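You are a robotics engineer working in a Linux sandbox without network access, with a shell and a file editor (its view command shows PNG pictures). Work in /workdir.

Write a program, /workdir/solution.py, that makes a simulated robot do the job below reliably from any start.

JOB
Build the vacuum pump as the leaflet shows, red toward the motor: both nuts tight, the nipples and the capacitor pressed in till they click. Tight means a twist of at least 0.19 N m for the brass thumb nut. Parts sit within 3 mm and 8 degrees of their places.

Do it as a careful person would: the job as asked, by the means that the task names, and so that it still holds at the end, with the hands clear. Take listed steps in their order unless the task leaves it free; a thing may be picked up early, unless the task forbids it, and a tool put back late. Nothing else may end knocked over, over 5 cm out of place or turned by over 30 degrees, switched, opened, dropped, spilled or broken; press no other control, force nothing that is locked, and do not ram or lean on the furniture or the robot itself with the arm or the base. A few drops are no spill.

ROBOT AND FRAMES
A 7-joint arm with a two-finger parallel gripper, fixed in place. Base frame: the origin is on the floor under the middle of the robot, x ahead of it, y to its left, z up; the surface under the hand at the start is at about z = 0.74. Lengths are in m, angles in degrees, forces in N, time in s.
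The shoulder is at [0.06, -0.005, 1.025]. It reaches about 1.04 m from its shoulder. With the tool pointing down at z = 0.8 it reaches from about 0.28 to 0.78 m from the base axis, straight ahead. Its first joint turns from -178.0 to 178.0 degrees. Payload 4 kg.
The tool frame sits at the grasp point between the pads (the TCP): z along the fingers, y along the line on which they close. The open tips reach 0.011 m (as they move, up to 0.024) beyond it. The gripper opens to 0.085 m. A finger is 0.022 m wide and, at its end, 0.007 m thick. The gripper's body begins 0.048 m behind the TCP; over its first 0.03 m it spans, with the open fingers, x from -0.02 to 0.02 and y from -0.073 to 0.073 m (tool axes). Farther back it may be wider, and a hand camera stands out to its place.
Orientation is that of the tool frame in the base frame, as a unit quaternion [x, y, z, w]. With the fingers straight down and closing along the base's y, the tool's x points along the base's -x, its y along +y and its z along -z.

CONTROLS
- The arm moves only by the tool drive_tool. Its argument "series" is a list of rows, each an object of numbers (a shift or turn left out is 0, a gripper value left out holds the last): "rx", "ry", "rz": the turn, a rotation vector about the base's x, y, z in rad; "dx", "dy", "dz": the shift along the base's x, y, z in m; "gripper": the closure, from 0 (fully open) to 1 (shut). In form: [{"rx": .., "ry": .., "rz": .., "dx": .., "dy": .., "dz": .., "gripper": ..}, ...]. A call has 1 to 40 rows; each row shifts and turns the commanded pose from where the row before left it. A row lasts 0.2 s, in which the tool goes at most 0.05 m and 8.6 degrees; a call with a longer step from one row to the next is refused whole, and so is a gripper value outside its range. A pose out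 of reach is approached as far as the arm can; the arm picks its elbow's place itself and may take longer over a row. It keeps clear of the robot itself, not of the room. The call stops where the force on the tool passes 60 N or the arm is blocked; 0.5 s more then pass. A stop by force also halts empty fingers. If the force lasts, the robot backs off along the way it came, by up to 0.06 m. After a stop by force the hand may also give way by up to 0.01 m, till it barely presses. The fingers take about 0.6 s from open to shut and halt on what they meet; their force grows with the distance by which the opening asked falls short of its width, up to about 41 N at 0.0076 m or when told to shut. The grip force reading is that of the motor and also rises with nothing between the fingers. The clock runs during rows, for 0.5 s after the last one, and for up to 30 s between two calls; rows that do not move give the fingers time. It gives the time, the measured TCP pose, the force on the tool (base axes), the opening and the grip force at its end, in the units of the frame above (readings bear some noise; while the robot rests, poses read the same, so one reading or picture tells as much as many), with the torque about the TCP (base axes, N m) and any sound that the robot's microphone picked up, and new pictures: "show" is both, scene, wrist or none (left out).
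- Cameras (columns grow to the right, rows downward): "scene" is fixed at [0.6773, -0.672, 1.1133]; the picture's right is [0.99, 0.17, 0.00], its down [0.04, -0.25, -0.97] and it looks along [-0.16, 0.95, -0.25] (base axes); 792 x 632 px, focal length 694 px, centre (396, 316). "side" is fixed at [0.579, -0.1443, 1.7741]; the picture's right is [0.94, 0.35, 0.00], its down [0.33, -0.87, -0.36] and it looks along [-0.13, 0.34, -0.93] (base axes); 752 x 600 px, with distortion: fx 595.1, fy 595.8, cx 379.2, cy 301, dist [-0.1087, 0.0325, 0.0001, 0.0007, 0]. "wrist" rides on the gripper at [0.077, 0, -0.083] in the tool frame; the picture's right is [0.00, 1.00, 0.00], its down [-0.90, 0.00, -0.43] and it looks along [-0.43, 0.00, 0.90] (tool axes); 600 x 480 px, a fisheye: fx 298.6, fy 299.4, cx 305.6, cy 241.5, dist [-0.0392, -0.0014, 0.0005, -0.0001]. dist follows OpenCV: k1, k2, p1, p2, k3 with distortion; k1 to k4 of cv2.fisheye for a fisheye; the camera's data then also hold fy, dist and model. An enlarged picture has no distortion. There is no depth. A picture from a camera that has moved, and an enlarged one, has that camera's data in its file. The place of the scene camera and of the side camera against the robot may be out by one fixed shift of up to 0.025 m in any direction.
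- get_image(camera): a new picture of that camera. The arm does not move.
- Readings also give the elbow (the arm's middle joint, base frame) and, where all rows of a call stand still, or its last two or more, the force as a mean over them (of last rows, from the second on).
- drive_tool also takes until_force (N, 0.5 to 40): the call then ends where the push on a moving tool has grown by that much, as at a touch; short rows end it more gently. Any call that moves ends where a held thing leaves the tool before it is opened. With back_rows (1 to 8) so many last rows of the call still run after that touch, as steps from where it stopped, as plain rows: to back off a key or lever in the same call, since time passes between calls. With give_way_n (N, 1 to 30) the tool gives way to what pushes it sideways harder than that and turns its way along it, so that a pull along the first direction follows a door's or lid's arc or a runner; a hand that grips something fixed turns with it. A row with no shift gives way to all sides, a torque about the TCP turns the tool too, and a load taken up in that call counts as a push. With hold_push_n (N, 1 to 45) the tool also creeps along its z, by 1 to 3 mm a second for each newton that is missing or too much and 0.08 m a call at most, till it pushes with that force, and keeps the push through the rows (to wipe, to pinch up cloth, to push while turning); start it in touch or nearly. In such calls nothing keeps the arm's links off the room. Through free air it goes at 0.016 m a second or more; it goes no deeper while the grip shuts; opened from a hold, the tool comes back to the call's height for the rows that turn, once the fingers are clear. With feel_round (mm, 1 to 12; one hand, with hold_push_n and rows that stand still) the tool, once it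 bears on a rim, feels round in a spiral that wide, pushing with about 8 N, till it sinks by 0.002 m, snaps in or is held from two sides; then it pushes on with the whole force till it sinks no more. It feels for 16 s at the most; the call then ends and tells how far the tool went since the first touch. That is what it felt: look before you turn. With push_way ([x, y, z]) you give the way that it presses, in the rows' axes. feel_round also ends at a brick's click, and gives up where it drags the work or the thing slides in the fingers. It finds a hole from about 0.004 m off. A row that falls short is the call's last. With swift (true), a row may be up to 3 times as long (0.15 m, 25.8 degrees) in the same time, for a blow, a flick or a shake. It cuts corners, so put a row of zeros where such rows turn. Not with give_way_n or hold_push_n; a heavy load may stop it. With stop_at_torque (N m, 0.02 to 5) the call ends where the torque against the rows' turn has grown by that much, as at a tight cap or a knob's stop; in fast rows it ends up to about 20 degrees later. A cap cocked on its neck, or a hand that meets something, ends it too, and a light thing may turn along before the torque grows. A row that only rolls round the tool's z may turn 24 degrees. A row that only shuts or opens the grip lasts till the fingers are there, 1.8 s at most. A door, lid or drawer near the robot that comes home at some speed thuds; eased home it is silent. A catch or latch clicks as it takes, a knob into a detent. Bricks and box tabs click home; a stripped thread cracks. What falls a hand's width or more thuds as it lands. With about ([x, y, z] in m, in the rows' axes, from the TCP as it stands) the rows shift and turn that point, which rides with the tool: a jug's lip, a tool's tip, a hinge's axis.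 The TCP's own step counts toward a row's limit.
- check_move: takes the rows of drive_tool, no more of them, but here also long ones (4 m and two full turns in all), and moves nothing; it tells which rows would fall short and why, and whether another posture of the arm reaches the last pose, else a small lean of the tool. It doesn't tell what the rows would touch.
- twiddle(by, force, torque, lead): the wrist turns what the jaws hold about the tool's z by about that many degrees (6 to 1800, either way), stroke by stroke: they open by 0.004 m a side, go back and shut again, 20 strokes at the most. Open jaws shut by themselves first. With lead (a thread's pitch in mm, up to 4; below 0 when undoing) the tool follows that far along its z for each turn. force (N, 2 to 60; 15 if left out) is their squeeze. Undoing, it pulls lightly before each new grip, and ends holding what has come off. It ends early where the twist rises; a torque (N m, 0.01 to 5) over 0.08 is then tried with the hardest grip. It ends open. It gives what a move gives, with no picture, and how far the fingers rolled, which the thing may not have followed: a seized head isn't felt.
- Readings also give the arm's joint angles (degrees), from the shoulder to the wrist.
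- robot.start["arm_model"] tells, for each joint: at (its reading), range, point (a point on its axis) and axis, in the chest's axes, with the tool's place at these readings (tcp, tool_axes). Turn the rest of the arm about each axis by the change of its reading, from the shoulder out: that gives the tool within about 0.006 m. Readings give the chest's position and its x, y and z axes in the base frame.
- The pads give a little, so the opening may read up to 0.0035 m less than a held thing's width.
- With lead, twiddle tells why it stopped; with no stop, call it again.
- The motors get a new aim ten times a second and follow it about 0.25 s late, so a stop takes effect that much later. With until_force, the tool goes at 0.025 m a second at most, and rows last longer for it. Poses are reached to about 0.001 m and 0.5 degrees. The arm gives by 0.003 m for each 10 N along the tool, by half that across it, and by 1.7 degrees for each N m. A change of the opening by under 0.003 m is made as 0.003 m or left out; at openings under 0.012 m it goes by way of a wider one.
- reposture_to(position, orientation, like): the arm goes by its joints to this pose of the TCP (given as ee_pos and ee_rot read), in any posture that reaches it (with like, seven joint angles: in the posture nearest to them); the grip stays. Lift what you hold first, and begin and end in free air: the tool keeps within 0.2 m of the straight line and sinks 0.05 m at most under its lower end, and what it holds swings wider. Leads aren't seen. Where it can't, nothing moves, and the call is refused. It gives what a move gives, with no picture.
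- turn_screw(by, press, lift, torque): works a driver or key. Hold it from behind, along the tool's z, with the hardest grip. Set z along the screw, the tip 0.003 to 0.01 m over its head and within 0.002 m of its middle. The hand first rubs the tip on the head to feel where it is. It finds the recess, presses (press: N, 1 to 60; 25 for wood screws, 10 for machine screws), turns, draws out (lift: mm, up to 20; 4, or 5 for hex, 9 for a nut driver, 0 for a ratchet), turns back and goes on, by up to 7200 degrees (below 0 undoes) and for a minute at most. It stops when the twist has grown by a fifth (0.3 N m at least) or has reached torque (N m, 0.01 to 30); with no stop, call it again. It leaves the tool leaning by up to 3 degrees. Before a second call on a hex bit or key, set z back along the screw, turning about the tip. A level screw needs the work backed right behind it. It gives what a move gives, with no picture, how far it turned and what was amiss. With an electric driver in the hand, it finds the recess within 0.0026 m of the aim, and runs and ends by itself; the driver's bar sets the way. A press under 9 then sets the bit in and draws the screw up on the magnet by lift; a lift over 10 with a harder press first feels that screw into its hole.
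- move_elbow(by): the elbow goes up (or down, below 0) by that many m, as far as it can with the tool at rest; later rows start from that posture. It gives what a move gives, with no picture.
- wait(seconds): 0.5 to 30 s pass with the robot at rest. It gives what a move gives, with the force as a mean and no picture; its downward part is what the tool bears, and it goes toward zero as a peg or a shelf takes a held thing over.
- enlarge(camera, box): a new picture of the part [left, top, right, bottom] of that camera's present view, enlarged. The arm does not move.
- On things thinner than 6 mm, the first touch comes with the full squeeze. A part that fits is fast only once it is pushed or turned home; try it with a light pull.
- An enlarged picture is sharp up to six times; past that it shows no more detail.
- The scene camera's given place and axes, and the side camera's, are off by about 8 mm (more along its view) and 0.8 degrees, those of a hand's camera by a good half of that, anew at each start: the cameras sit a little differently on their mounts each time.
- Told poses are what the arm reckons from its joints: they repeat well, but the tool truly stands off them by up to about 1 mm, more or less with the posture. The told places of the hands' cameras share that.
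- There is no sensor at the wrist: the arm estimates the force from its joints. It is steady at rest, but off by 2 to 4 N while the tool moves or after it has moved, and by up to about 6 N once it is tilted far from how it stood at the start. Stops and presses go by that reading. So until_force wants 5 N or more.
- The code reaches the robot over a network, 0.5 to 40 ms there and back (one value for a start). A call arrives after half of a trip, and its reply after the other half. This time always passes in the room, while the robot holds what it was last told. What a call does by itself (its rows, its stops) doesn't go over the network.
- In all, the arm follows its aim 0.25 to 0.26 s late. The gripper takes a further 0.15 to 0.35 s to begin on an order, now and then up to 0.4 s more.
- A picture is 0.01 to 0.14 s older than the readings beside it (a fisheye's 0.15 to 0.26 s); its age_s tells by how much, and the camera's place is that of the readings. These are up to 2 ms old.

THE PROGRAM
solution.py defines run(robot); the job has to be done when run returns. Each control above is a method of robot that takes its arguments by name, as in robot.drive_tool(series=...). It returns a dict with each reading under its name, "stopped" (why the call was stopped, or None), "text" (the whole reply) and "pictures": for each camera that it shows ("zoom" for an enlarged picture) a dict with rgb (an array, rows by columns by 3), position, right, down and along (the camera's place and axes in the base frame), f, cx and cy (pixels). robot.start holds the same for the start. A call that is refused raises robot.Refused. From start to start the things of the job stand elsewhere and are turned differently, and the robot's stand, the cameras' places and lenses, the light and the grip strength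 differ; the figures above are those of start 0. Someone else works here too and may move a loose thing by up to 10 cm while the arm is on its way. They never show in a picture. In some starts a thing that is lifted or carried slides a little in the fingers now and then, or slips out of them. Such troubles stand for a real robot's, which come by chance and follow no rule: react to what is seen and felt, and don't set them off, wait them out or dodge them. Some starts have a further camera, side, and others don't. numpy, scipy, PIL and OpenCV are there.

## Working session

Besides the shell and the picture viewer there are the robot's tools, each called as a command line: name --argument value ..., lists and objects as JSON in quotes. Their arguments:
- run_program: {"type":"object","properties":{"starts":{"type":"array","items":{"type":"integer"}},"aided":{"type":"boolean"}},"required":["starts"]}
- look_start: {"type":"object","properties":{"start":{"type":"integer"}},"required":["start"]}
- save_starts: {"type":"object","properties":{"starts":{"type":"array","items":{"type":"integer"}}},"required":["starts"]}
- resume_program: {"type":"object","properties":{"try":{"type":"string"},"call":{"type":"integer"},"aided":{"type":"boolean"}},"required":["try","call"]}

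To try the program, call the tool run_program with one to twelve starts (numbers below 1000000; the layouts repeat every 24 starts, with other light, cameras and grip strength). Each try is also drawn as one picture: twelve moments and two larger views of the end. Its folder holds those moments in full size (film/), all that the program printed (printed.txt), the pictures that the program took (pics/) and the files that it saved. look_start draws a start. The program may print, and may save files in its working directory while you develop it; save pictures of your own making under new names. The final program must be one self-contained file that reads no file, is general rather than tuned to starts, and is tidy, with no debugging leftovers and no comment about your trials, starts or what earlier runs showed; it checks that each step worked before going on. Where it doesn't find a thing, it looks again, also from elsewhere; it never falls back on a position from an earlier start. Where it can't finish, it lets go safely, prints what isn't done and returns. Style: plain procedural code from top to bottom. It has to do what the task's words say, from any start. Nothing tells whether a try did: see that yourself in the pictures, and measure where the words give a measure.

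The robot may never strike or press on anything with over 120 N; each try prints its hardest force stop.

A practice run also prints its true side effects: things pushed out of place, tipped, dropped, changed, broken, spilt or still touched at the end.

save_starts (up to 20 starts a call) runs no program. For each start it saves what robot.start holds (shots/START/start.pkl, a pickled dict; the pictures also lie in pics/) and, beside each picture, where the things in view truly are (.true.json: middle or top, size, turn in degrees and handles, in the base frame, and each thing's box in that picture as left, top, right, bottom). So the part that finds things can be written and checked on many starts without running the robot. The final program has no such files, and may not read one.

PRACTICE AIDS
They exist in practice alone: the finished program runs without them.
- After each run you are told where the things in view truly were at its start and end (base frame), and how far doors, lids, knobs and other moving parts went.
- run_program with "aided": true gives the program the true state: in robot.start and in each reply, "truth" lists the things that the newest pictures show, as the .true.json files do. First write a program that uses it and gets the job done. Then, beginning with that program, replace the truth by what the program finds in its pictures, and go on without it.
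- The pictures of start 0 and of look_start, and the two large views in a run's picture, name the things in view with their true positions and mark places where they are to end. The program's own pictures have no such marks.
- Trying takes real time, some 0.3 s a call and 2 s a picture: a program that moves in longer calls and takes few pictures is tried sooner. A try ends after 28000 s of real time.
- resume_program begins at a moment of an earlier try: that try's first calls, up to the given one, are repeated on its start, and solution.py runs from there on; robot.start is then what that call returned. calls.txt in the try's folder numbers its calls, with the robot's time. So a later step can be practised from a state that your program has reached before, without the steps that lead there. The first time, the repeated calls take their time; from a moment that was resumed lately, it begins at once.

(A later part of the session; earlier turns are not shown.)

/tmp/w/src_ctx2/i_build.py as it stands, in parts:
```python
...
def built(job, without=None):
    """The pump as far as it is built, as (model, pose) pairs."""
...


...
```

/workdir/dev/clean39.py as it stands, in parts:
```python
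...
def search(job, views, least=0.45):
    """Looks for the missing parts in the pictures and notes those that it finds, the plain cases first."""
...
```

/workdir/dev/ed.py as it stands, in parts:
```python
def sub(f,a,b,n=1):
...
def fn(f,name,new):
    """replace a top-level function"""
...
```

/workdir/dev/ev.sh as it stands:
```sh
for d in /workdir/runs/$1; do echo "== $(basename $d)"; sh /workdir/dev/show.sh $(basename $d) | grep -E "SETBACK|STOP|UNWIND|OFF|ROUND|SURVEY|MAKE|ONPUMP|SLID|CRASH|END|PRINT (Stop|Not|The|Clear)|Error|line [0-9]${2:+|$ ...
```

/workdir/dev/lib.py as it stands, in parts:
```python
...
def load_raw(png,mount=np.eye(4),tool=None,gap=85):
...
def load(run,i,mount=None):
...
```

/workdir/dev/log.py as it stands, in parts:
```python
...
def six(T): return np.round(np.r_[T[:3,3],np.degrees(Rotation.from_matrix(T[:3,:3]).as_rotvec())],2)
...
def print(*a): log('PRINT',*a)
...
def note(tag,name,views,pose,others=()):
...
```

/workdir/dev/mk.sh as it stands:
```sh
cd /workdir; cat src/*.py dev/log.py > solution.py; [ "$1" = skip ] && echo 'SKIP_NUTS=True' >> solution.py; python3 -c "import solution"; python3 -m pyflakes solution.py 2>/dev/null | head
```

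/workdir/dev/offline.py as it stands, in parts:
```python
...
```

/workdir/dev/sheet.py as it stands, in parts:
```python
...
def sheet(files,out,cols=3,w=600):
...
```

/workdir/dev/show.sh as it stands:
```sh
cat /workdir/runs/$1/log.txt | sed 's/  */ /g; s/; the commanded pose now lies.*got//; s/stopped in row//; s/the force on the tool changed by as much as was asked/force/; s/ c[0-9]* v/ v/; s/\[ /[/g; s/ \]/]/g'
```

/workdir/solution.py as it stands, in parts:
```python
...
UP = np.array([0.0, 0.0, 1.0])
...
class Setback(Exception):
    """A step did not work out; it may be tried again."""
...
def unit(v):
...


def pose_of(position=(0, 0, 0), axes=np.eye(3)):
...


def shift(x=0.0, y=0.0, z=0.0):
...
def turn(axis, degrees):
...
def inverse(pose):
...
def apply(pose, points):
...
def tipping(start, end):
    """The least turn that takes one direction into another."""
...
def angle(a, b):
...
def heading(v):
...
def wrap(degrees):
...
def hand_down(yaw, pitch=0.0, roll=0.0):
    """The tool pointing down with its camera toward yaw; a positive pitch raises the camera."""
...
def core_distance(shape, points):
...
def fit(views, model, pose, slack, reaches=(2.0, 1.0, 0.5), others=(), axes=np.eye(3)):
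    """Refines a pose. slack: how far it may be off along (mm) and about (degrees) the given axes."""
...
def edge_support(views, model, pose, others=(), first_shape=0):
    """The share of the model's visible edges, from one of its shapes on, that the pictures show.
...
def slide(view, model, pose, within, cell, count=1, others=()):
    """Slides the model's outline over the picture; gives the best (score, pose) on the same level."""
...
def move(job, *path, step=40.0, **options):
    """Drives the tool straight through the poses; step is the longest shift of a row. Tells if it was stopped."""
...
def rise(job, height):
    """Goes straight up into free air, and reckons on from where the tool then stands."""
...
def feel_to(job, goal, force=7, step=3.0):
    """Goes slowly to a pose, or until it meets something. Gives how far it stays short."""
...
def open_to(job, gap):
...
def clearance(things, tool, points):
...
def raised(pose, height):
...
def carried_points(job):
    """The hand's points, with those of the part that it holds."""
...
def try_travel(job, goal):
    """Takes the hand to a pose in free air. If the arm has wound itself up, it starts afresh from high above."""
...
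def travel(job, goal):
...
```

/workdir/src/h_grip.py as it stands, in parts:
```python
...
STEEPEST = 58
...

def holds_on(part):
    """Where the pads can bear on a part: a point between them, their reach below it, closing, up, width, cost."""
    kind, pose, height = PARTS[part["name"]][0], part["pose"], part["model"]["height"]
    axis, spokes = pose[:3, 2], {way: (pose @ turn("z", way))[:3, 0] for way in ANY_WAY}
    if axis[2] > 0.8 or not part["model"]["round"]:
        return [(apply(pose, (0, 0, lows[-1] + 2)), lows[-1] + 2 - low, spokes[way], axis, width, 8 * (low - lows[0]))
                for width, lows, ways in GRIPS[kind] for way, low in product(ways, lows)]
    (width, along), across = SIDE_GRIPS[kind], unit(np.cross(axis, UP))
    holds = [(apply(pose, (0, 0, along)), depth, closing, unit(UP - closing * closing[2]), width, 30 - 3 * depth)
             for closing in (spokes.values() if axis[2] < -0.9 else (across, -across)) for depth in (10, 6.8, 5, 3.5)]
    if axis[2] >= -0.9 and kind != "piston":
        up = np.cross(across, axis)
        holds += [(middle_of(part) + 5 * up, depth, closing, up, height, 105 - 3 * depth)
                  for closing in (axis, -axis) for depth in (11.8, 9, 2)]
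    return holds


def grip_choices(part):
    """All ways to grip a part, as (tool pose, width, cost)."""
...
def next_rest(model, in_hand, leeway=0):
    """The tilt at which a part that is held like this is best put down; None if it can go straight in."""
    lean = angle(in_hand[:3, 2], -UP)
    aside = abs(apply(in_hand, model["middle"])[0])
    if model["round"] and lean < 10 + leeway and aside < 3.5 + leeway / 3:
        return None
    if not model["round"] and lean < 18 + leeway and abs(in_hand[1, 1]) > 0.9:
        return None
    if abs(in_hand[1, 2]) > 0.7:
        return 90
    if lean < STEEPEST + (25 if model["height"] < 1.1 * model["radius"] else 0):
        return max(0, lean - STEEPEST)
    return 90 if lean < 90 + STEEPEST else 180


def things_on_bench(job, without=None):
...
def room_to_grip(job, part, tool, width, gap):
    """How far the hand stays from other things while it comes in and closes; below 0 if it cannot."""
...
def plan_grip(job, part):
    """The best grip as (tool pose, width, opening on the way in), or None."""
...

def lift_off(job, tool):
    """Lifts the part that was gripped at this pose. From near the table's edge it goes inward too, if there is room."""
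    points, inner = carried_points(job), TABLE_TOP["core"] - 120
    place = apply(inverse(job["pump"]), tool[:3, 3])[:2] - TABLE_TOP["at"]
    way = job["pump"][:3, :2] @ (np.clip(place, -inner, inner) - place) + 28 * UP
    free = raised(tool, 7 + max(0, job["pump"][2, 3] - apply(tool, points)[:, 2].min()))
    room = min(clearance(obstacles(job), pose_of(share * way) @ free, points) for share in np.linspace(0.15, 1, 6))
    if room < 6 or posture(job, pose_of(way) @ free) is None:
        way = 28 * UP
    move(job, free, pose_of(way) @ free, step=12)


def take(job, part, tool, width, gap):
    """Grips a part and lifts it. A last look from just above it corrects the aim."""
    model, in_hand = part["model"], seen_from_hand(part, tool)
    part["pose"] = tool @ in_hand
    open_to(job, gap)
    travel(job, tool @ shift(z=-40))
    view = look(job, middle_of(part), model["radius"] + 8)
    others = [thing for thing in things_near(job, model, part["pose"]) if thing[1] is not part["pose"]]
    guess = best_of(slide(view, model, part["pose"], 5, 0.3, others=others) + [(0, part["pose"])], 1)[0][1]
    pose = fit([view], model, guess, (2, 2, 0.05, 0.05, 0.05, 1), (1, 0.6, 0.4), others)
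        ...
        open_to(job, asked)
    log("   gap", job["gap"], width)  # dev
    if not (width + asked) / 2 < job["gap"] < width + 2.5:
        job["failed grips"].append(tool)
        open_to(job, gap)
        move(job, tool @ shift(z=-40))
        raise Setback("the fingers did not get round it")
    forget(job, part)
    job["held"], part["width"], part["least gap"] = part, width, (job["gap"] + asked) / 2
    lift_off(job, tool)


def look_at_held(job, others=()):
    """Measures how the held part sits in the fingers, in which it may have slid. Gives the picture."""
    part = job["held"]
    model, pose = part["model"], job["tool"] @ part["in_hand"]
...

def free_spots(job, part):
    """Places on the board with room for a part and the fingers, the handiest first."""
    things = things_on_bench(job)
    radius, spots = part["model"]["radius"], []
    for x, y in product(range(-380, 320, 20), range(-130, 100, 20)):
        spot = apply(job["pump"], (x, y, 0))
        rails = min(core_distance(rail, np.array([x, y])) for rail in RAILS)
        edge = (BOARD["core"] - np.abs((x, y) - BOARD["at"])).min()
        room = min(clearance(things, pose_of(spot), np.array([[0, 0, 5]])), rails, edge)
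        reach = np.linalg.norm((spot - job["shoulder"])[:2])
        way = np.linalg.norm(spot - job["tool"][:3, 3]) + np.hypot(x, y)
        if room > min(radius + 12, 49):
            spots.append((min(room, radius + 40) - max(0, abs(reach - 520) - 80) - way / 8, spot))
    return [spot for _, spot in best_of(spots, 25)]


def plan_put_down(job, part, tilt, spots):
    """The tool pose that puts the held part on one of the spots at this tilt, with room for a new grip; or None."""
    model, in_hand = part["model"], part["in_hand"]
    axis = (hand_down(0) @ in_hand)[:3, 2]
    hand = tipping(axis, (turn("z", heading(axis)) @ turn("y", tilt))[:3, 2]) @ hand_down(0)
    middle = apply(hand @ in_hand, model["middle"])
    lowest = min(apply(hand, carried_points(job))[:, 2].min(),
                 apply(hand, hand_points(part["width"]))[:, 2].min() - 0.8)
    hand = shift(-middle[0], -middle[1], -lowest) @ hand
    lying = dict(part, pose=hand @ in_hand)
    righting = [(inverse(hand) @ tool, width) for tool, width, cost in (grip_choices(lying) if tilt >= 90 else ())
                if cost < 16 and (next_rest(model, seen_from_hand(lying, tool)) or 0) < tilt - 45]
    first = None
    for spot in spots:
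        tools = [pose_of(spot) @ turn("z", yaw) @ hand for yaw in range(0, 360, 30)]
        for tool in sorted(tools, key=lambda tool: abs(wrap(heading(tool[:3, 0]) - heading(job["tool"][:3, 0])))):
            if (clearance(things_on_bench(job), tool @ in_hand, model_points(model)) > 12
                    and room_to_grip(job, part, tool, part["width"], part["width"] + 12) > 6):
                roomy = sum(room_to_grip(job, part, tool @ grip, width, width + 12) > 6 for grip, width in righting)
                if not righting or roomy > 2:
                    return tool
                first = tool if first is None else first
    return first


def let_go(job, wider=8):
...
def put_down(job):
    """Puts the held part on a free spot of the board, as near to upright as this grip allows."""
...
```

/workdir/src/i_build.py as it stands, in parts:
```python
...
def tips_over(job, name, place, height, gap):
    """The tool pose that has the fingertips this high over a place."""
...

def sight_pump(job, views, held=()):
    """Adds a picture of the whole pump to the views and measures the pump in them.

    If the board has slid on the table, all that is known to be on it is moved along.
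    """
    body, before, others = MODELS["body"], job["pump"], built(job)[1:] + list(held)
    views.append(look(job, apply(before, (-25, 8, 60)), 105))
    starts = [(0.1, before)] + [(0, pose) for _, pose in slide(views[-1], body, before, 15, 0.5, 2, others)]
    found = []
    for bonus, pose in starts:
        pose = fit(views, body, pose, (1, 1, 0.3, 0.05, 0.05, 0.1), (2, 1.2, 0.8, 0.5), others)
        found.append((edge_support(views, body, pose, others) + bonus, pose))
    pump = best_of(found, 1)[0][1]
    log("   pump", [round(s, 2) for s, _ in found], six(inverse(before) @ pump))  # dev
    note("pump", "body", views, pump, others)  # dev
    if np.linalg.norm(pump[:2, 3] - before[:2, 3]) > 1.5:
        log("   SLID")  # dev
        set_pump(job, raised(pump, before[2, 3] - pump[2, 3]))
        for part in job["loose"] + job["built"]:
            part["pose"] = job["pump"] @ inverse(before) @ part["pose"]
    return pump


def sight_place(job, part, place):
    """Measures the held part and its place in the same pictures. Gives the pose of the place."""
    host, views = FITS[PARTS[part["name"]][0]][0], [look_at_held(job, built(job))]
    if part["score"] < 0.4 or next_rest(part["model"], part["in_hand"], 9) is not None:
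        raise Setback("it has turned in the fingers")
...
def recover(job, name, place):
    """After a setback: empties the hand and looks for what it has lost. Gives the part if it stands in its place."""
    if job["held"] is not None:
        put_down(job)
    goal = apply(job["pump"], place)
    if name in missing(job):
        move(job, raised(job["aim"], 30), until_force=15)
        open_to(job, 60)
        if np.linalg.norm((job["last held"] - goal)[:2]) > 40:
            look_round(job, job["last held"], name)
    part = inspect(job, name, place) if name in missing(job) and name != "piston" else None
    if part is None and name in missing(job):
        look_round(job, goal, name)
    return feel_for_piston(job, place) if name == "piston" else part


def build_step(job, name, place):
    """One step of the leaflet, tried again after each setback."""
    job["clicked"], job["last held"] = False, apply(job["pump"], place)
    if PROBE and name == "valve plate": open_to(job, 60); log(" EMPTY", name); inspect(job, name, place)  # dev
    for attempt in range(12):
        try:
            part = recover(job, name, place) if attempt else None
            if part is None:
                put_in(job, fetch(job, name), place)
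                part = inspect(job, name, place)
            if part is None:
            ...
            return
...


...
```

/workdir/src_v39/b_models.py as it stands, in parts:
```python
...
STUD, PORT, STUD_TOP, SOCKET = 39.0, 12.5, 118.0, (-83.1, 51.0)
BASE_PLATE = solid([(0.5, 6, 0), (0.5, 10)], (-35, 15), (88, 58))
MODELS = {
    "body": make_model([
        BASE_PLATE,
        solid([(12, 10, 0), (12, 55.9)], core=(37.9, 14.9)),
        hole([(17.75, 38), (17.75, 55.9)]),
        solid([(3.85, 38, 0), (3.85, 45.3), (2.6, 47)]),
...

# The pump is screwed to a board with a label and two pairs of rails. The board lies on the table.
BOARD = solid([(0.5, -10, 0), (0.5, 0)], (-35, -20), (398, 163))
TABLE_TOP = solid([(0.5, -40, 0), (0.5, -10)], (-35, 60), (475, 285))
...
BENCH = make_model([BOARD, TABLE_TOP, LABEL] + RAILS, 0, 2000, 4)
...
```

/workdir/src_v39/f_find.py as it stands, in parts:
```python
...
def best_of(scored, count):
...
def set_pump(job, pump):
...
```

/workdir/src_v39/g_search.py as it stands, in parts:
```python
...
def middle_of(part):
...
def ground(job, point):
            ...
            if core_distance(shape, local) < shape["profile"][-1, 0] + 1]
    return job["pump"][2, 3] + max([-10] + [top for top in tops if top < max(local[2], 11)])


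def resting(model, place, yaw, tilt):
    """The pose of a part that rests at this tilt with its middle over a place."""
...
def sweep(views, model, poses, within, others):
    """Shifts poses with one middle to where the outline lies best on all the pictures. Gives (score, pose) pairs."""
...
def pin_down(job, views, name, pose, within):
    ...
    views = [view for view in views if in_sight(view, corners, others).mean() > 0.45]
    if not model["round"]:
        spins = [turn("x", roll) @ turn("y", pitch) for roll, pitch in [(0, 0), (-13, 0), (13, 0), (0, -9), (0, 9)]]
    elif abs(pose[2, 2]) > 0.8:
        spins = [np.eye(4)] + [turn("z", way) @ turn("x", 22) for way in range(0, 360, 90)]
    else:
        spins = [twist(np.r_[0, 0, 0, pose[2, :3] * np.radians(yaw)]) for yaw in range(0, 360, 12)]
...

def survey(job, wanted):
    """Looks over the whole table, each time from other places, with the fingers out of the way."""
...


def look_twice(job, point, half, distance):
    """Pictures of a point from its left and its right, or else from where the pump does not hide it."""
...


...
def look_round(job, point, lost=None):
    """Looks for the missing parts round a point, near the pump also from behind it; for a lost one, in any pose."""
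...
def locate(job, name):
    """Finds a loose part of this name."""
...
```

```bash
cd /workdir && cat > dev/vs.py <<'EOF'
import sys,glob,re; sys.path.insert(0,'/workdir/dev')
from sheet import sheet
from PIL import Image
import numpy as np
def zooms(r): return sorted(glob.glob('/workdir/runs/%s/pics/*_zoom.png'%r),key=lambda f:int(re.findall(r'(\d+)_zoom',f)[0]))
L=[zooms(a.split(':')[0])[int(n)-1] for a in sys.argv[3:] for n in a.split(':')[1].split(',')]
sheet([np.array(Image.open(l).convert('RGB')) for l in L],'/tmp/w/a.png',int(sys.argv[2]),int(sys.argv[1]))
EOF
sh dev/show.sh 042_start296 | grep -v -E "pump \[|settle|PRINT|held " | sed 's/\(SURVEY [^]]*]\).*/\1/' | awk '{t=substr($1,2)+0} (t>=364&&t<=456)||(t>=835&&t<=880)||(t>=1094&&t<=1144)' | cut -c1-100; W=60 sh dev/ev.sh 042_start296 | awk '{t=substr($1,2)+0} t>1376' | grep -v -E "DRAG gasket|twist|slipped|ROUND|ONPUMP" | tr '\n' ';' | cut -c1-900; python3 dev/vs.py 330 4 042_start308:61,65,66,68 042_start59:122,124,126,128 042_start296:62,63,64,66
```

```text
[364 v62] STOP DROP valve plate [3.71 -2.29 4.1]
[364 v62] SETBACK valve plate it slipped out of the fingers
[368 v64] inspect 0.26 0.26 [-0.01 -2.54 6.06 -0.48 0.19 -0.3]
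[385 v68] ROUND []
[393 v70] close valve plate 0.96 0
[401 v72] close collar 0.82 90
[401 v72] MAKE ROOM collar
[407 v73] hover 0.83 [0.05 -0.01 0.02]
[410 v73] at grip [-0.12 0.43 -0.83 0.24 -0.04 -0.1] [0.5 1.3 -1.9]
[411 v73] gap 15.5 17
[422 v74] put down [100.43 10.19 33.51 11.26 -0.04 -179.55] [-1.3 1.6 -1.3]
[432 v76] close valve plate 1.0 0
[432 v76] MAKE DRAG valve plate [17.55 30.28 0.]
[455 v78] close valve plate 1.01 0
[455 v78] MAKE DRAG valve plate [17.55 30.28 0.]
[835 v108] SETBACK valve plate it could not be set upright
[841 v110] close valve plate 1.01 0
[841 v110] take valve plate [-10. 111. 5.] tilt 0 slant 25 (54, 60)
[853 v111] hover 0.97 [-0.13 -0.08 -0.04]
[856 v111] at grip [0.31 -0.25 -0.12 -0.09 0.07 -0.04] [0.7 1. 1.5]
[857 v111] gap 54.0 54
[867 v112] put down [119.68 -30.53 0.52 -0.44 -0.21 179.62] [-1.4 0.5 -2.1]
[878 v114] close valve plate 0.94 1
[878 v114] take valve plate [119. -30. 5.] tilt 1 slant 4 (54, 66)
[1094 v153] STOP DROP gasket [-1.99 -1.96 5.93]
[1094 v153] SETBACK gasket it slipped out of the fingers
[1099 v155] inspect 0.93 0.0 [-0.04 0.39 -2.64 -0.2 -0.03 0.04]
[1115 v159] ROUND []
[1122 v161] close gasket 0.95 10
[1122 v161] MAKE DRAG gasket [-0.05 -35. 0.]
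[1143 v163] close gasket 0.98 11
[1143 v163] MAKE DRAG gasket [-0.05 -35. 0.]
[1507 v195] SETBACK gasket it could not be set upright;[1642 v207] SETBACK gasket it could not be set upright;[1842 v234] STOP None | thud [0.2 -0.6 -1.];[1842 v234] STOP DROP collar [-2.59 0.26 3.71];[2034 v271] SURVEY [];[2371 v296] STOP DROP nut [0.7 -1.33 4.84];[2675 v313] STOP DROP red nipple [0.99 3.44 0.69];[2989 v356] STOP DROP capacitor [0.71 -0.8 7.01];[3017 v360] PRINT The pump is built.;[3017 v360] END real 7515;
```

View /tmp/w/a.png

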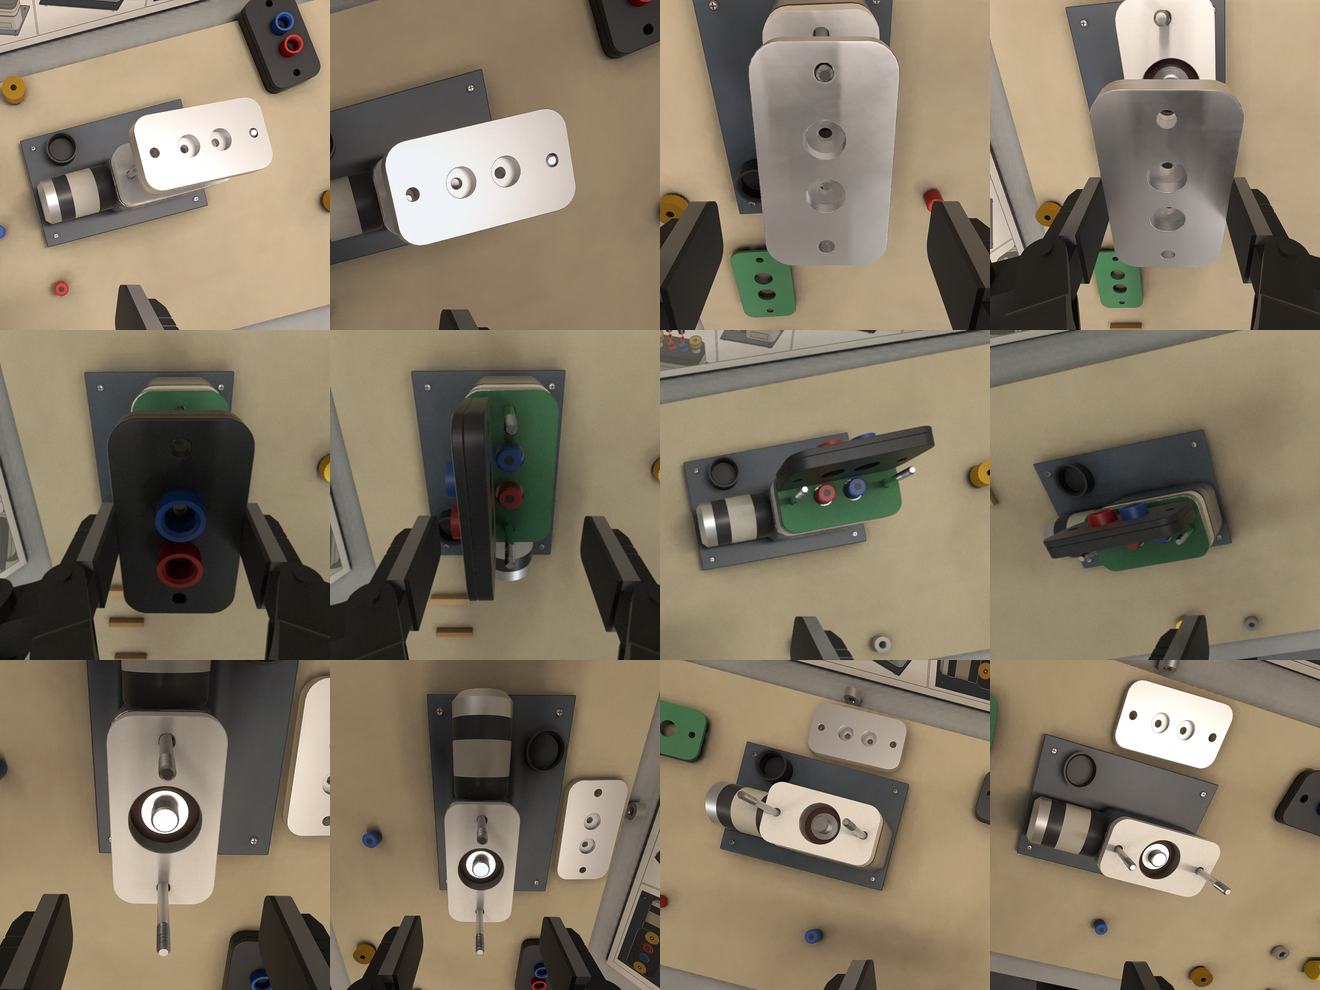

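```bash
cd /workdir && sh dev/show.sh 042_start308 | awk '{t=substr($1,2)+0} (t>=386&&t<=412)||(t>=429&&t<=500)' | grep -v -E "PRINT|down" | cut -c1-130 | head -36; grep -n -E "^[0-9]+ (38[6-9]|39[0-9]|40[0-3])\." runs/042_start308/calls.txt | cut -d: -f2 | tr '\n' ';'; python3 dev/vs.py 330 4 042_start308:69,73,77,80
```

```text
[386 v67] gap 54.0 54
[391 v68] held 0.38 [0.15 0.7 0. -0.01 0.02 -2.24]
[391 v68] held 0.79 [0.68 0.3 0.91 -0.17 8.03 0.41]
[391 v68] held 0.79 [0.68 0.29 0.91 -0.18 8.03 0.41]
[391 v69] pump [0.25, 0.14, 0.12] [0.38 -0.77 0.01 -0.01 -0. 0.03]
[394 v69] settle [-1.56 -0.49 -0.46 0.21 -0.25 -0.02]
[395 v69] settle [0.16 0.65 -0.41 0.15 -0.11 -0.02]
[397 v69] settle [-0.46 0.5 -0.73 0.15 -0.11 -0.02]
[403 v70] held 0.91 [-0.33 0.24 -0.01 0.01 -0.18 0.12]
[403 v70] held 0.83 [-0.16 0.24 -0.37 0.02 -0.13 0.15]
[403 v71] pump [0.32, 0.2, 0.21] [-0.34 -1.02 -0.07 -0.01 -0. -0.01]
[405 v71] settle [-0.82 0.64 0.49 0.16 -0.29 0.22]
[406 v71] settle [-0.48 -0.07 -0.15 0.15 -0.29 0.07]
[407 v71] settle [-0.71 -0.07 0.28 0.15 -0.29 0.07]
[432 v76] held 0.9 [0.42 0.65 0.01 -0.02 0.11 -0.03]
[432 v76] held 0.83 [0.34 0.64 0.19 -0.12 0.07 -0.04]
[432 v77] pump [0.2, 0.21, 0.23] [-15.98 -2.59 0.09 0. 0. -0.02]
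[432 v77] SLID
[434 v77] settle [-1.14 0.22 0.62 -0.09 -0.01 0.12]
[435 v77] settle [0.1 0.08 0.35 0.06 0.05 0.11]
[441 v78] held 0.87 [0.39 -0.23 0.01 -0. 0.21 0.06]
[441 v78] held 0.82 [0.21 -0.22 0.49 -0.05 0.03 0.02]
[441 v79] pump [0.22, 0.23, 0.22] [3.08 -2.67 -0.04 -0. -0. 0.04]
[441 v79] SLID
[442 v79] settle [-1.18 0.74 0.37 0.02 -0.47 0.26]
[444 v79] settle [0.05 0.11 0.4 0.02 -0.47 0.26]
[447 v79] SETBACK valve plate it does not go in
[451 v79] OFF [-0.28 -2.01 -13.76 0.39 -0.39 0.56] [16.2 49.3 2.6 76.1 -12.4 56.9 -68.]
[452 v79] OFF [-0.4 -2.34 -2.43 0.13 0.4 -0.15] [16.9 50.1 2.9 76.6 -11.9 55.4 -67.9]
[453 v80] held 0.15 [-0.17 -0.29 -0. 0. 0. -0.08]
[453 v80] held 0.14 [-2.01 0.3 1.9 0.31 -3.06 0.62]
[453 v80] held 0.21 [-5.12 0.18 4.52 1.71 3.53 0.96]
[465 v82] close valve plate 0.9 58
[465 v82] take valve plate [117. -8. 45.] tilt 58 slant 58 (54, 66)
[492 v83] hover 0.9 [0.22 0.59 0.04]
[495 v83] at grip [0.17 1.59 0.49 0.17 0.37 -0.24] [-2.6 0.4 -3.8]
237 388.0 s drive_tool;238 389.9 s drive_tool;239 390.9 s wait;240 390.9 s enlarge;241 392.1 s enlarge;242 393.6 s drive_tool;243 395.4 s drive_tool;244 396.6 s drive_tool;245 397.6 s drive_tool;246 398.9 s drive_tool;247 400.2 s drive_tool;248 401.1 s drive_tool;249 402.2 s drive_tool;250 403.2 s wait;251 403.2 s enlarge;252 403.3 s enlarge;
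```

View /tmp/w/a.png

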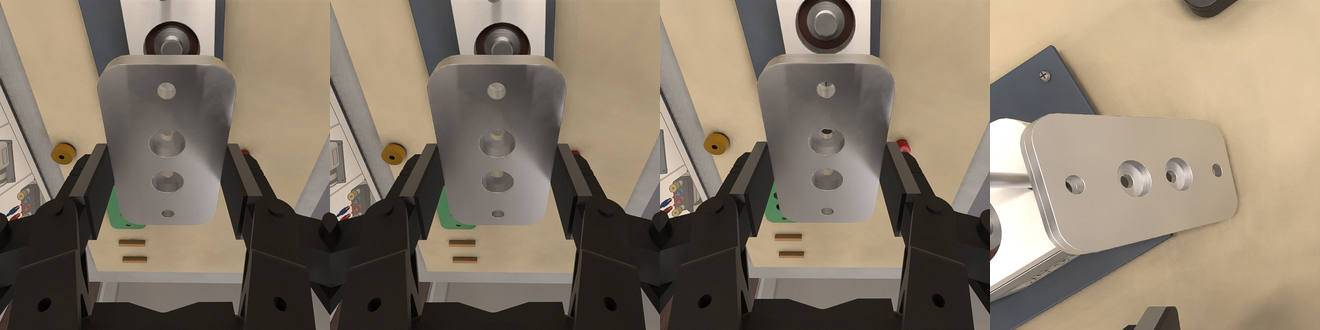

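```bash
cd /workdir && python3 - <<'EOF'
import re
T=open('runs/042_start308/replies.txt').read().split(' \n\n')
for t in T:
    m=re.search(r'clock: ([\d.]+)',t)
    if m and 384<float(m[1])<392: print(m[1],[re.search(k+r': (.*)',t)[1] for k in('ee_pos','ft_force','ft_torque','finger_gap')],re.findall(r'heard.*',t))
EOF
grep -l SLID runs/*/log.txt | tr '\n' ' '; for f in $(grep -l SLID runs/0[0-3]*/log.txt | head -4); do grep -B4 -m1 SLID $f | cut -c1-120; done; cat src/f_find.py | sed -n '/^def set_pump/,/^def /p;/^def measure_bench/,$p'; sed -n '/^def slide/,/^def /p' src/c_fit.py; grep -n 'job\["pump"\]' src/[e-h]*.py | wc -l
```

```text
384.8 ['[0.5314, 0.2775, 0.8851]', '[-2.3, -3.1, 0.7]', '[0.44, -0.42, 0.16]', '0.066'] []
385.9 ['[0.5314, 0.2777, 0.885]', '[-2.2, -2.2, 0.6]', '[0.4, -0.41, 0.17]', '0.054'] []
388.0 ['[0.5315, 0.2769, 0.92]', '[-2.1, -4.1, -18.1]', '[0.38, -0.47, -0.06]', '0.0536'] []
389.9 ['[0.527, 0.2791, 0.9003]', '[-1.4, -2.4, -1.4]', '[0.35, -0.2, 0.09]', '0.054'] []
390.9 ['[0.5269, 0.2792, 0.9004]', '[-1.4, -2.5, -1.3]', '[0.37, -0.19, 0.08]', '0.054'] []
runs/042_start308/log.txt def set_pump(job, pump):
    job["pump"] = pose_of(pump[:3, 3]) @ turn("z", heading(pump[:3, 0]))
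    job["fixed"][:2] = [(MODELS["body"], job["pump"]), (BENCH, job["pump"])]


def find_pump(job):
def measure_bench(job):
    """Finds the things that stay where they are."""
    job["fixed"], job["mount"] = [], np.eye(4)
    find_pump(job)
    view = find_leaflet(job)
    in_camera = inverse(view["camera"]) @ job["fixed"][2][1]
    calibrate(job)
    remount([view], job["mount"])
    pose = view["camera"] @ in_camera
    pose = shift(*pose[:2, 3], job["pump"][2, 3] - 5) @ turn("z", heading(pose[:3, 0]))
    job["fixed"][2] = LEAFLET, fit([view], LEAFLET, pose, (5, 5, 0.2, 0.1, 0.1, 1), (5, 3, 3))


def find_bench(job):
    """Looks down from high up, and farther to both sides, until the pump and the leaflet are found."""
    about_shoulder = pose_of(job["shoulder"])
    ready = inverse(about_shoulder) @ ready_pose(job)
    for swing in (0, 20, -20, 45, -45, 80, -80):
        try:
            reposture(job, about_shoulder @ turn("z", swing) @ ready)
            measure_bench(job)
            return
        except Setback as setback:
            print(f"Finding the pump: {setback}")
            move(job, raised(job["aim"], ready_pose(job)[2, 3] - job["aim"][2, 3]))
    raise Setback("the pump and its leaflet were not found")


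def slide(view, model, pose, within, cell, count=1, others=()):
    """Slides the model's outline over the picture; gives the best (score, pose) on the same level."""
    middle = apply(pose, model["middle"])
    scores, shrink = shift_scores(view, model, pose, within, cell, others)
    corner = project(view, middle) - len(scores) // 2 * shrink
    return [(score, pose_of(on_level(view, corner + place * shrink, middle[2]) - middle) @ pose)
            for score, place in peaks(scores, count, len(scores) * 4 / within) if score > 0]


def colour_map(view, colour):
32
```

```bash
cd /workdir && grep -n 'set_pump\|BENCH\|BOARD\|TABLE_TOP\|RAILS' src/[c-i]*.py | cut -c1-165; cat runs/04[12]_start{25,296,303,4}/log.txt | grep -o 'pump \[[^]]*\]' | tr -d '[],' | awk '{m=$2; for(i=3;i<=NF;i++) if($i>m) m=$i; printf "%.1f\n", m}' | sort | uniq -c | tr '\n' ';'; sed -n '/^def outline/,/^def /p' src/c_fit.py | head -40
```

```text
src/f_find.py:5:    flat, body, board = make_model([BASE_PLATE], 10, 110, 4), MODELS["body"], make_model([BOARD], 0, 450, 6, 3)
src/f_find.py:39:def set_pump(job, pump):
src/f_find.py:41:    job["fixed"][:2] = [(MODELS["body"], job["pump"]), (BENCH, job["pump"])]
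src/f_find.py:49:    set_pump(job, pump)
src/f_find.py:94:        set_pump(job, job["pump"] @ twist(np.r_[x[6:9], 0, 0, x[9]]))
src/g_search.py:14:    levels = [(shape, 0) for shape in (BASE_PLATE, BOARD, MODELS["body"]["shapes"][1])]
src/g_search.py:46:                    & (core_distance(TABLE_TOP, apply(inverse(job["pump"]), places)) < 15)).astype(np.uint8)
src/g_search.py:109:    things = [(BENCH, raised(job["pump"], -1.5))]
src/h_grip.py:67:    return [thing for thing in obstacles(job, without) if thing[0] is not BENCH]
src/h_grip.py:120:    points, inner = carried_points(job), TABLE_TOP["core"] - 120
src/h_grip.py:121:    place = apply(inverse(job["pump"]), tool[:3, 3])[:2] - TABLE_TOP["at"]
src/h_grip.py:203:        rails = min(core_distance(rail, np.array([x, y])) for rail in RAILS)
src/h_grip.py:204:        edge = (BOARD["core"] - np.abs((x, y) - BOARD["at"])).min()
src/i_build.py:49:        set_pump(job, raised(pump, before[2, 3] - pump[2, 3]))
      2 0.6;     34 0.7;     83 0.8;    208 0.9;     37 1.0;def outline(model, eye):
    """The model's edges that an eye in the model's frame sees: points, tangents, and the numbers of their shapes."""
    points, tangents, numbers = [], [], []
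    for count, shape in enumerate(model["shapes"]):
        frame = np.eye(4) if shape["frame"] is None else shape["frame"]
        if "rings" not in shape:
            shape["rings"] = [ring(shape, r, z, min(model["step"], 0.3 * (r + shape["core"][1])))
                              for r, z, drawn in shape["profile"] if drawn]
        for line, along in shape["rings"] + flanks(shape, apply(inverse(frame), eye), model["step"]):
            points.append(apply(frame, line))
            tangents.append(along @ frame[:3, :3].T)
            numbers.append(np.full(len(line), count))
    points, tangents, numbers = np.vstack(points), np.vstack(tangents), np.concatenate(numbers)
    steps = np.geomspace(0.3, 2 * model["radius"], 22)
    rays = points[:, None] + unit(eye - points)[:, None] * steps[:, None]
    seen = ~inside(model["shapes"], rays, 0.04).any(axis=1)
    return points[seen], tangents[seen], numbers[seen]


def project(view, points):
```

```bash
cd /workdir && rm -rf src_v42 && cp -r src src_v42 && cat > /tmp/w/e4.py <<'EOF'
exec(open('/workdir/dev/ed.py').read())
# the pump stands loose on the board
sub('b_models.py','''# The pump is screwed to a board with a label and two pairs of rails. The board lies on the table.
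''','''# The pump stands on a board with a label and two pairs of rails. Their frame is the pump's as it is first found.
''')
sub('f_find.py','''    job["fixed"][:2] = [(MODELS["body"], job["pump"]), (BENCH, job["pump"])]
''','''    job["fixed"][:1] = [(MODELS["body"], job["pump"])]


def set_bench(job, pump):
    set_pump(job, pump)
    job["bench"] = job["pump"]
    job["fixed"][1:2] = [(BENCH, job["bench"])]
''')
sub('f_find.py','''    set_pump(job, job["pump"] @ twist''','''    set_bench(job, job["pump"] @ twist''')
s=open('/workdir/src/f_find.py').read(); i=s.index('def find_pump'); s=s[:i]+s[i:].replace('set_pump(job, pump)','set_bench(job, pump)',1); open('/workdir/src/f_find.py','w').write(s)
sub('g_search.py','''(BASE_PLATE, BOARD, MODELS["body"]["shapes"][1])]''','''(BASE_PLATE, MODELS["body"]["shapes"][1])]''')
sub('g_search.py','''    return job["pump"][2, 3] + max([-10] + [top''','''    lowest = 0 if core_distance(BOARD, apply(inverse(job["bench"]), point)) < 1.5 else -10
    return job["pump"][2, 3] + max([lowest] + [top''')
sub('g_search.py','''TABLE_TOP, apply(inverse(job["pump"]), places))''','''TABLE_TOP, apply(inverse(job["bench"]), places))''')
sub('g_search.py','''(BENCH, raised(job["pump"], -1.5))''','''(BENCH, raised(job["bench"], -1.5))''')
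s=open('/workdir/src/g_search.py').read(); i=s.index('def survey'); k=s.index('def look_twice'); s=s[:i]+s[i:k].replace('job["pump"]','job["bench"]')+s[k:]; open('/workdir/src/g_search.py','w').write(s)
s=open('/workdir/src/h_grip.py').read()
for a,b in (('def lift_off','def take'),('def free_spots','def plan_put_down')):
    i=s.index(a); k=s.index(b); s=s[:i]+s[i:k].replace('job["pump"]','job["bench"]')+s[k:]
open('/workdir/src/h_grip.py','w').write(s)
fn('i_build.py','sight_pump','''def sight_pump(job, views, held=()):
    """Adds a picture of the whole pump to the views and measures the pump in them.

    If it has been pushed aside, it is noted at its new place, with all that is built on it.
    """
    body, before, others = MODELS["body"], job["pump"], built(job)[1:] + list(held)
    views.append(look(job, apply(before, (-25, 8, 60)), 105))
    starts, found = [(0.1, before)], []
    for yaw in sorted(range(-12, 13, 2), key=abs):
        starts += [(0, pose) for _, pose in slide(views[-1], body, before @ turn("z", yaw), 30, 0.5, 2, others)]
        for bonus, pose in starts[len(found):]:
            pose = fit(views, body, pose, (1, 1, 0.3, 0.05, 0.05, 0.1 if bonus else 1), (2, 1.2, 0.8, 0.5), others)
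            found.append((edge_support(views, body, pose, others) + bonus, pose))
        support, pump = best_of(found, 1)[0]
        if support > 0.58:
            break
    log("   pump", [round(s, 2) for s, _ in found], six(inverse(before) @ pump))  # dev
    note("pump", "body", views, pump, others)  # dev
    if support < 0.4:
        raise Setback("the pump does not show where it stood")
    if np.linalg.norm(pump[:2, 3] - before[:2, 3]) > 1.5 or angle(pump[:3, 0], before[:3, 0]) > 1.5:
        log("   SLID")  # dev
        set_pump(job, raised(pump, before[2, 3] - pump[2, 3]))
        for part in job["built"]:
            part["pose"] = job["pump"] @ inverse(before) @ part["pose"]
    return pump
''')
# parts that hang on a stud
sub('h_grip.py','''def take(job, part, tool, width, gap):
''','''def hangs_on_stud(job, part):
    rim = part["model"]["shapes"][0]
    tops = apply(inverse(part["pose"]) @ job["pump"], [(-STUD, 0, STUD_TOP), (STUD, 0, STUD_TOP)])
    return part["pose"][2, 2] > 0.9 and any((core_distance(rim, tops) < rim["profile"][0, 0]) & (tops[:, 2] > 0))


def draw_off(job, tool):
    """Straightens the gripped part and draws it off its stud. Cocked, it would bind and lift the pump."""
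    part = job["held"]
    middle = middle_of(part)
    tool = pose_of(middle) @ tipping(part["pose"][:3, 2], UP) @ pose_of(-middle) @ tool
    move(job, tool)
    length = job["pump"][2, 3] + STUD_TOP + part["model"]["height"] / 2 - middle[2]
    if feel_to(job, raised(tool, length + 12), 9, 1.5) > 4:
        let_go(job, 12)
        job["loose"].append(part)
        rise(job, 40)
        raise Setback("it binds on a stud")


def take(job, part, tool, width, gap):
''')
sub('h_grip.py','''(job["gap"] + asked) / 2
    lift_off(job, tool)
''','''(job["gap"] + asked) / 2
    if hangs_on_stud(job, part):
        log(" MAKE DRAW")  # dev
        draw_off(job, tool)
    else:
        lift_off(job, tool)
''')
# overturned plates
sub('h_grip.py','''def holds_on(part):
''','''def holds_on_overturned_plate(part):
    """Holds across a plate that lies on its back or leans on its end, and on the faces of one that is on edge."""
    pose, thickness = part["pose"], part["model"]["shapes"][0]["profile"][-1, 1]
    if abs(pose[2, 1]) > 0.7:
        side = np.sign(pose[2, 1])
        return [(apply(pose, (0, 19 * side, thickness / 2)), 6, way * pose[:3, 2], side * pose[:3, 1], thickness, 0)
                for way in (-1, 1)]
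    up = unit(UP - pose[:3, 1] * pose[2, 1])
    return [(apply(pose, (0, 0, thickness / 2)), 3, way * pose[:3, 1], up, 54, 0) for way in (-1, 1)]


def holds_on(part):
''')
sub('h_grip.py','''    if axis[2] > 0.8 or not part["model"]["round"]:
''','''    if axis[2] < 0.55 and not part["model"]["round"]:
        return holds_on_overturned_plate(part)
    if axis[2] > 0.8 or not part["model"]["round"]:
''')
sub('h_grip.py','''    if abs(in_hand[1, 2]) > 0.7:
        return 90
''','''    if not model["round"]:
        return max(0, lean - (0.7 if abs(in_hand[1, 2]) > 0.7 else 1) * STEEPEST)
    if abs(in_hand[1, 2]) > 0.7:
        return 90
''')
sub('i_build.py','''    for attempt in range(12):
''','''    overturn(job, name)  # dev
    for attempt in range(12):
''')
EOF
python3 /tmp/w/e4.py; cat >> dev/log.py <<'EOF'

FLIP={}; UPTO=99; KEEP=True
def overturn(job,name):
    if len(job['built'])>=UPTO: raise RuntimeError('enough')
    if name not in FLIP: return
    p=locate(job,name); best=None; edge=FLIP[name]=='edge'
    for tool,w,c in grip_choices(p):
        sl=angle(tool[:3,2],-UP)
        if (sl<3 if edge else sl>52) and room_to_grip(job,p,tool,w,w+12)>2:
            c+=abs(wrap(heading(tool[:3,0])-heading(tool[:3,3]-job['shoulder'])))/15+100*abs((inverse(tool)@p['pose'])[1,0])
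            if best is None or c<best[0]: best=(c,tool,w)
    if best is None: log(' STOP no flip',name); return
    take(job,p,best[1],best[2],best[2]+12)
    spots=[s for s in free_spots(job,p) if clearance(things_on_bench(job),pose_of(s),np.array([[0,0,5]]))>49]
    m=p['model']; ih=p['in_hand']
    hs=[hand_down(0,0,r) for r in(-88,88)] if edge else [min((hand_down(0,q) for q in(-62,62)),key=lambda h:(h@ih)[2,2])]
    for s,yaw,h in product(spots,range(0,360,30),hs):
        h=turn('z',heading(job['tool'][:3,0])+yaw)@h; mid=apply(h@ih,m['middle']); t=pose_of(s)@shift(-mid[0],-mid[1],(4 if edge else 1)-apply(h,carried_points(job))[:,2].min())@h
        if room_to_grip(job,p,t,p['width'],p['width']+12)>15 and try_travel(job,raised(t,25)):
            feel_to(job,t,8); let_go(job,12); move(job,t@shift(z=-70),step=15); rise(job,60)
            log(' STOP FLIPPED',name,six(inverse(job['pump'])@p['pose']))
            a=p['pose'][:3,2]*(1,1,0); c=np.r_[(middle_of(p)+(0 if edge else 28)*unit(a))[:2],job['pump'][2,3]+8]
            if KEEP:
                V=look_twice(job,c,85,210); F=[]
                for y in (-8,0,8):
                    g=resting(m,(*c[:2],job['pump'][2,3]),heading(a)+y,180)
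                    g=fit(V,m,best_of(sweep(V,m,[g],30,()),1)[0][1],(3,3,3,8,8,8),(4,3,2,1.2,.7)); F.append((edge_support(V,m,g),g))
                log(' STOP UNDER',best_of(F,1)[0][0],six(inverse(job['pump'])@best_of(F,1)[0][1])); note('under',name,V,best_of(F,1)[0][1])
                q=dict(p,pose=best_of(F,1)[0][1],score=.5); job['loose'].append(q); g=plan_grip(job,q)
                if g is None: log(' STOP no grip'); return
                take(job,q,*g); log(' STOP rest',next_rest(m,q['in_hand'])); put_down(job)
            else: open_to(job,60); look_round(job,c,name)
            return
    log(' STOP no spot'); put_down(job)
EOF
cat > /tmp/w/t12.py <<'EOF'
exec(open('/workdir/dev/offline.py').read())
log=print; note=lambda *a:0
r='042_start308'; job=pickle.load(open('/workdir/runs/%s/setback3_0.pkl'%r,'rb')); Z=zooms(r); N=pickle.load(open('/workdir/runs/%s/notes.pkl'%r,'rb'))
h=[n for n in N if n[0]=='held' and n[2]==[68]][0]
look=lambda *a: load_raw(Z[68],job['mount'],gap=54)
t=time.time(); sight_pump(job,[load_raw(Z[67],job['mount'],gap=54)],[(MODELS['valve plate'],h[3])]); print(time.time()-t,six(job['pump']))
EOF
python3 /tmp/w/t12.py | cut -c1-400; sh dev/mk.sh skip; echo "FLIP={'diaphragm':'back','valve plate':'back','head':'back'}; UPTO=8; LIMIT=1300" >> solution.py
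```

```text
   pump [0.29, 0.17, 0.22, 0.1, 0.11, 0.09, 0.17, 0.08, 0.05, 0.2, 0.18, 0.06, 0.07, 0.16, 0.21, 0.1, 0.07, 0.15, 0.07, 0.08, 0.05, 0.14, 0.09, 0.08, 0.05, 0.11, 0.11] [ 0.33 -0.86 -0.07 -0.01 -0.    0.03]Traceback (most recent call last):
  File "/tmp/w/t12.py", line 6, in <module>
    t=time.time(); sight_pump(job,[load_raw(Z[67],job['mount'],gap=54)],[(MODELS['valve plate'],h[3])]); print(time.time()-t,six(job['pump']))
                   ~~~~~~~~~~^^^^^^^^^^^^^^^^^^^^^^^^^^^^^^^^^^^^^^^^^^^^^^^^^^^^^^^^^^^^^^^^^^^^^^^^^^
  File "/workdir/src/i_build.py", line 51, in sight_pump
    raise Setback("the pump does not show where it stood")
Setback: the pump does not show where it stood
```

```bash
cd /workdir && cat > /tmp/w/e5.py <<'EOF'
exec(open('/workdir/dev/ed.py').read())
sub('i_build.py','''    if job["held"] is not None:
        put_down(job)
    goal = apply(job["pump"], place)
''','''    if job["held"] is not None:
        put_down(job)
        open_to(job, 85)
        travel(job, tips_over(job, "head", (0, 0, STUD_TOP), 60, 85))
        sight_pump(job, [])
    goal = apply(job["pump"], place)
''')
EOF
python3 /tmp/w/e5.py; cat > /tmp/w/t12.py <<'EOF'
exec(open('/workdir/dev/offline.py').read())
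log=lambda *a: print(*[max(x) if isinstance(x,list) else x for x in a]); note=lambda *a:0
r='042_start308'; Z=zooms(r); N=pickle.load(open('/workdir/runs/%s/notes.pkl'%r,'rb'))
ids=[n[2][0]+1 for n in N if n[0]=='seated' and n[2][0]>70][:2]; print(ids)
for i in ids+[ids[0]+1]:
    job=pickle.load(open('/workdir/runs/%s/setback3_0.pkl'%r,'rb'))
    look=lambda *a: load_raw(Z[i-1],job['mount'],gap=60)
    t=time.time()
    try: sight_pump(job,[])
    except Setback as s: print(s)
    print(round(time.time()-t,1),six(job['pump']))
EOF
python3 /tmp/w/t12.py | cut -c1-200; sh dev/mk.sh skip; echo "FLIP={'diaphragm':'back','valve plate':'back','head':'back'}; UPTO=8; LIMIT=1300" >> solution.py
```

```text
[96, 98]
   pump 0.33 [19.04  7.46  0.02  0.    0.   10.97]
the pump does not show where it stood
1.7 [528.88 277.03 750.32   0.     0.   -45.03]
   pump 0.66 [19.4   4.1   0.11 -0.07 -0.01  6.93]
   SLID
0.9 [545.49 266.2  750.32   0.     0.   -38.1 ]
   pump 0.36 [13.2   3.4   0.45  0.02 -0.    6.88]
the pump does not show where it stood
1.9 [528.88 277.03 750.32   0.     0.   -45.03]
```

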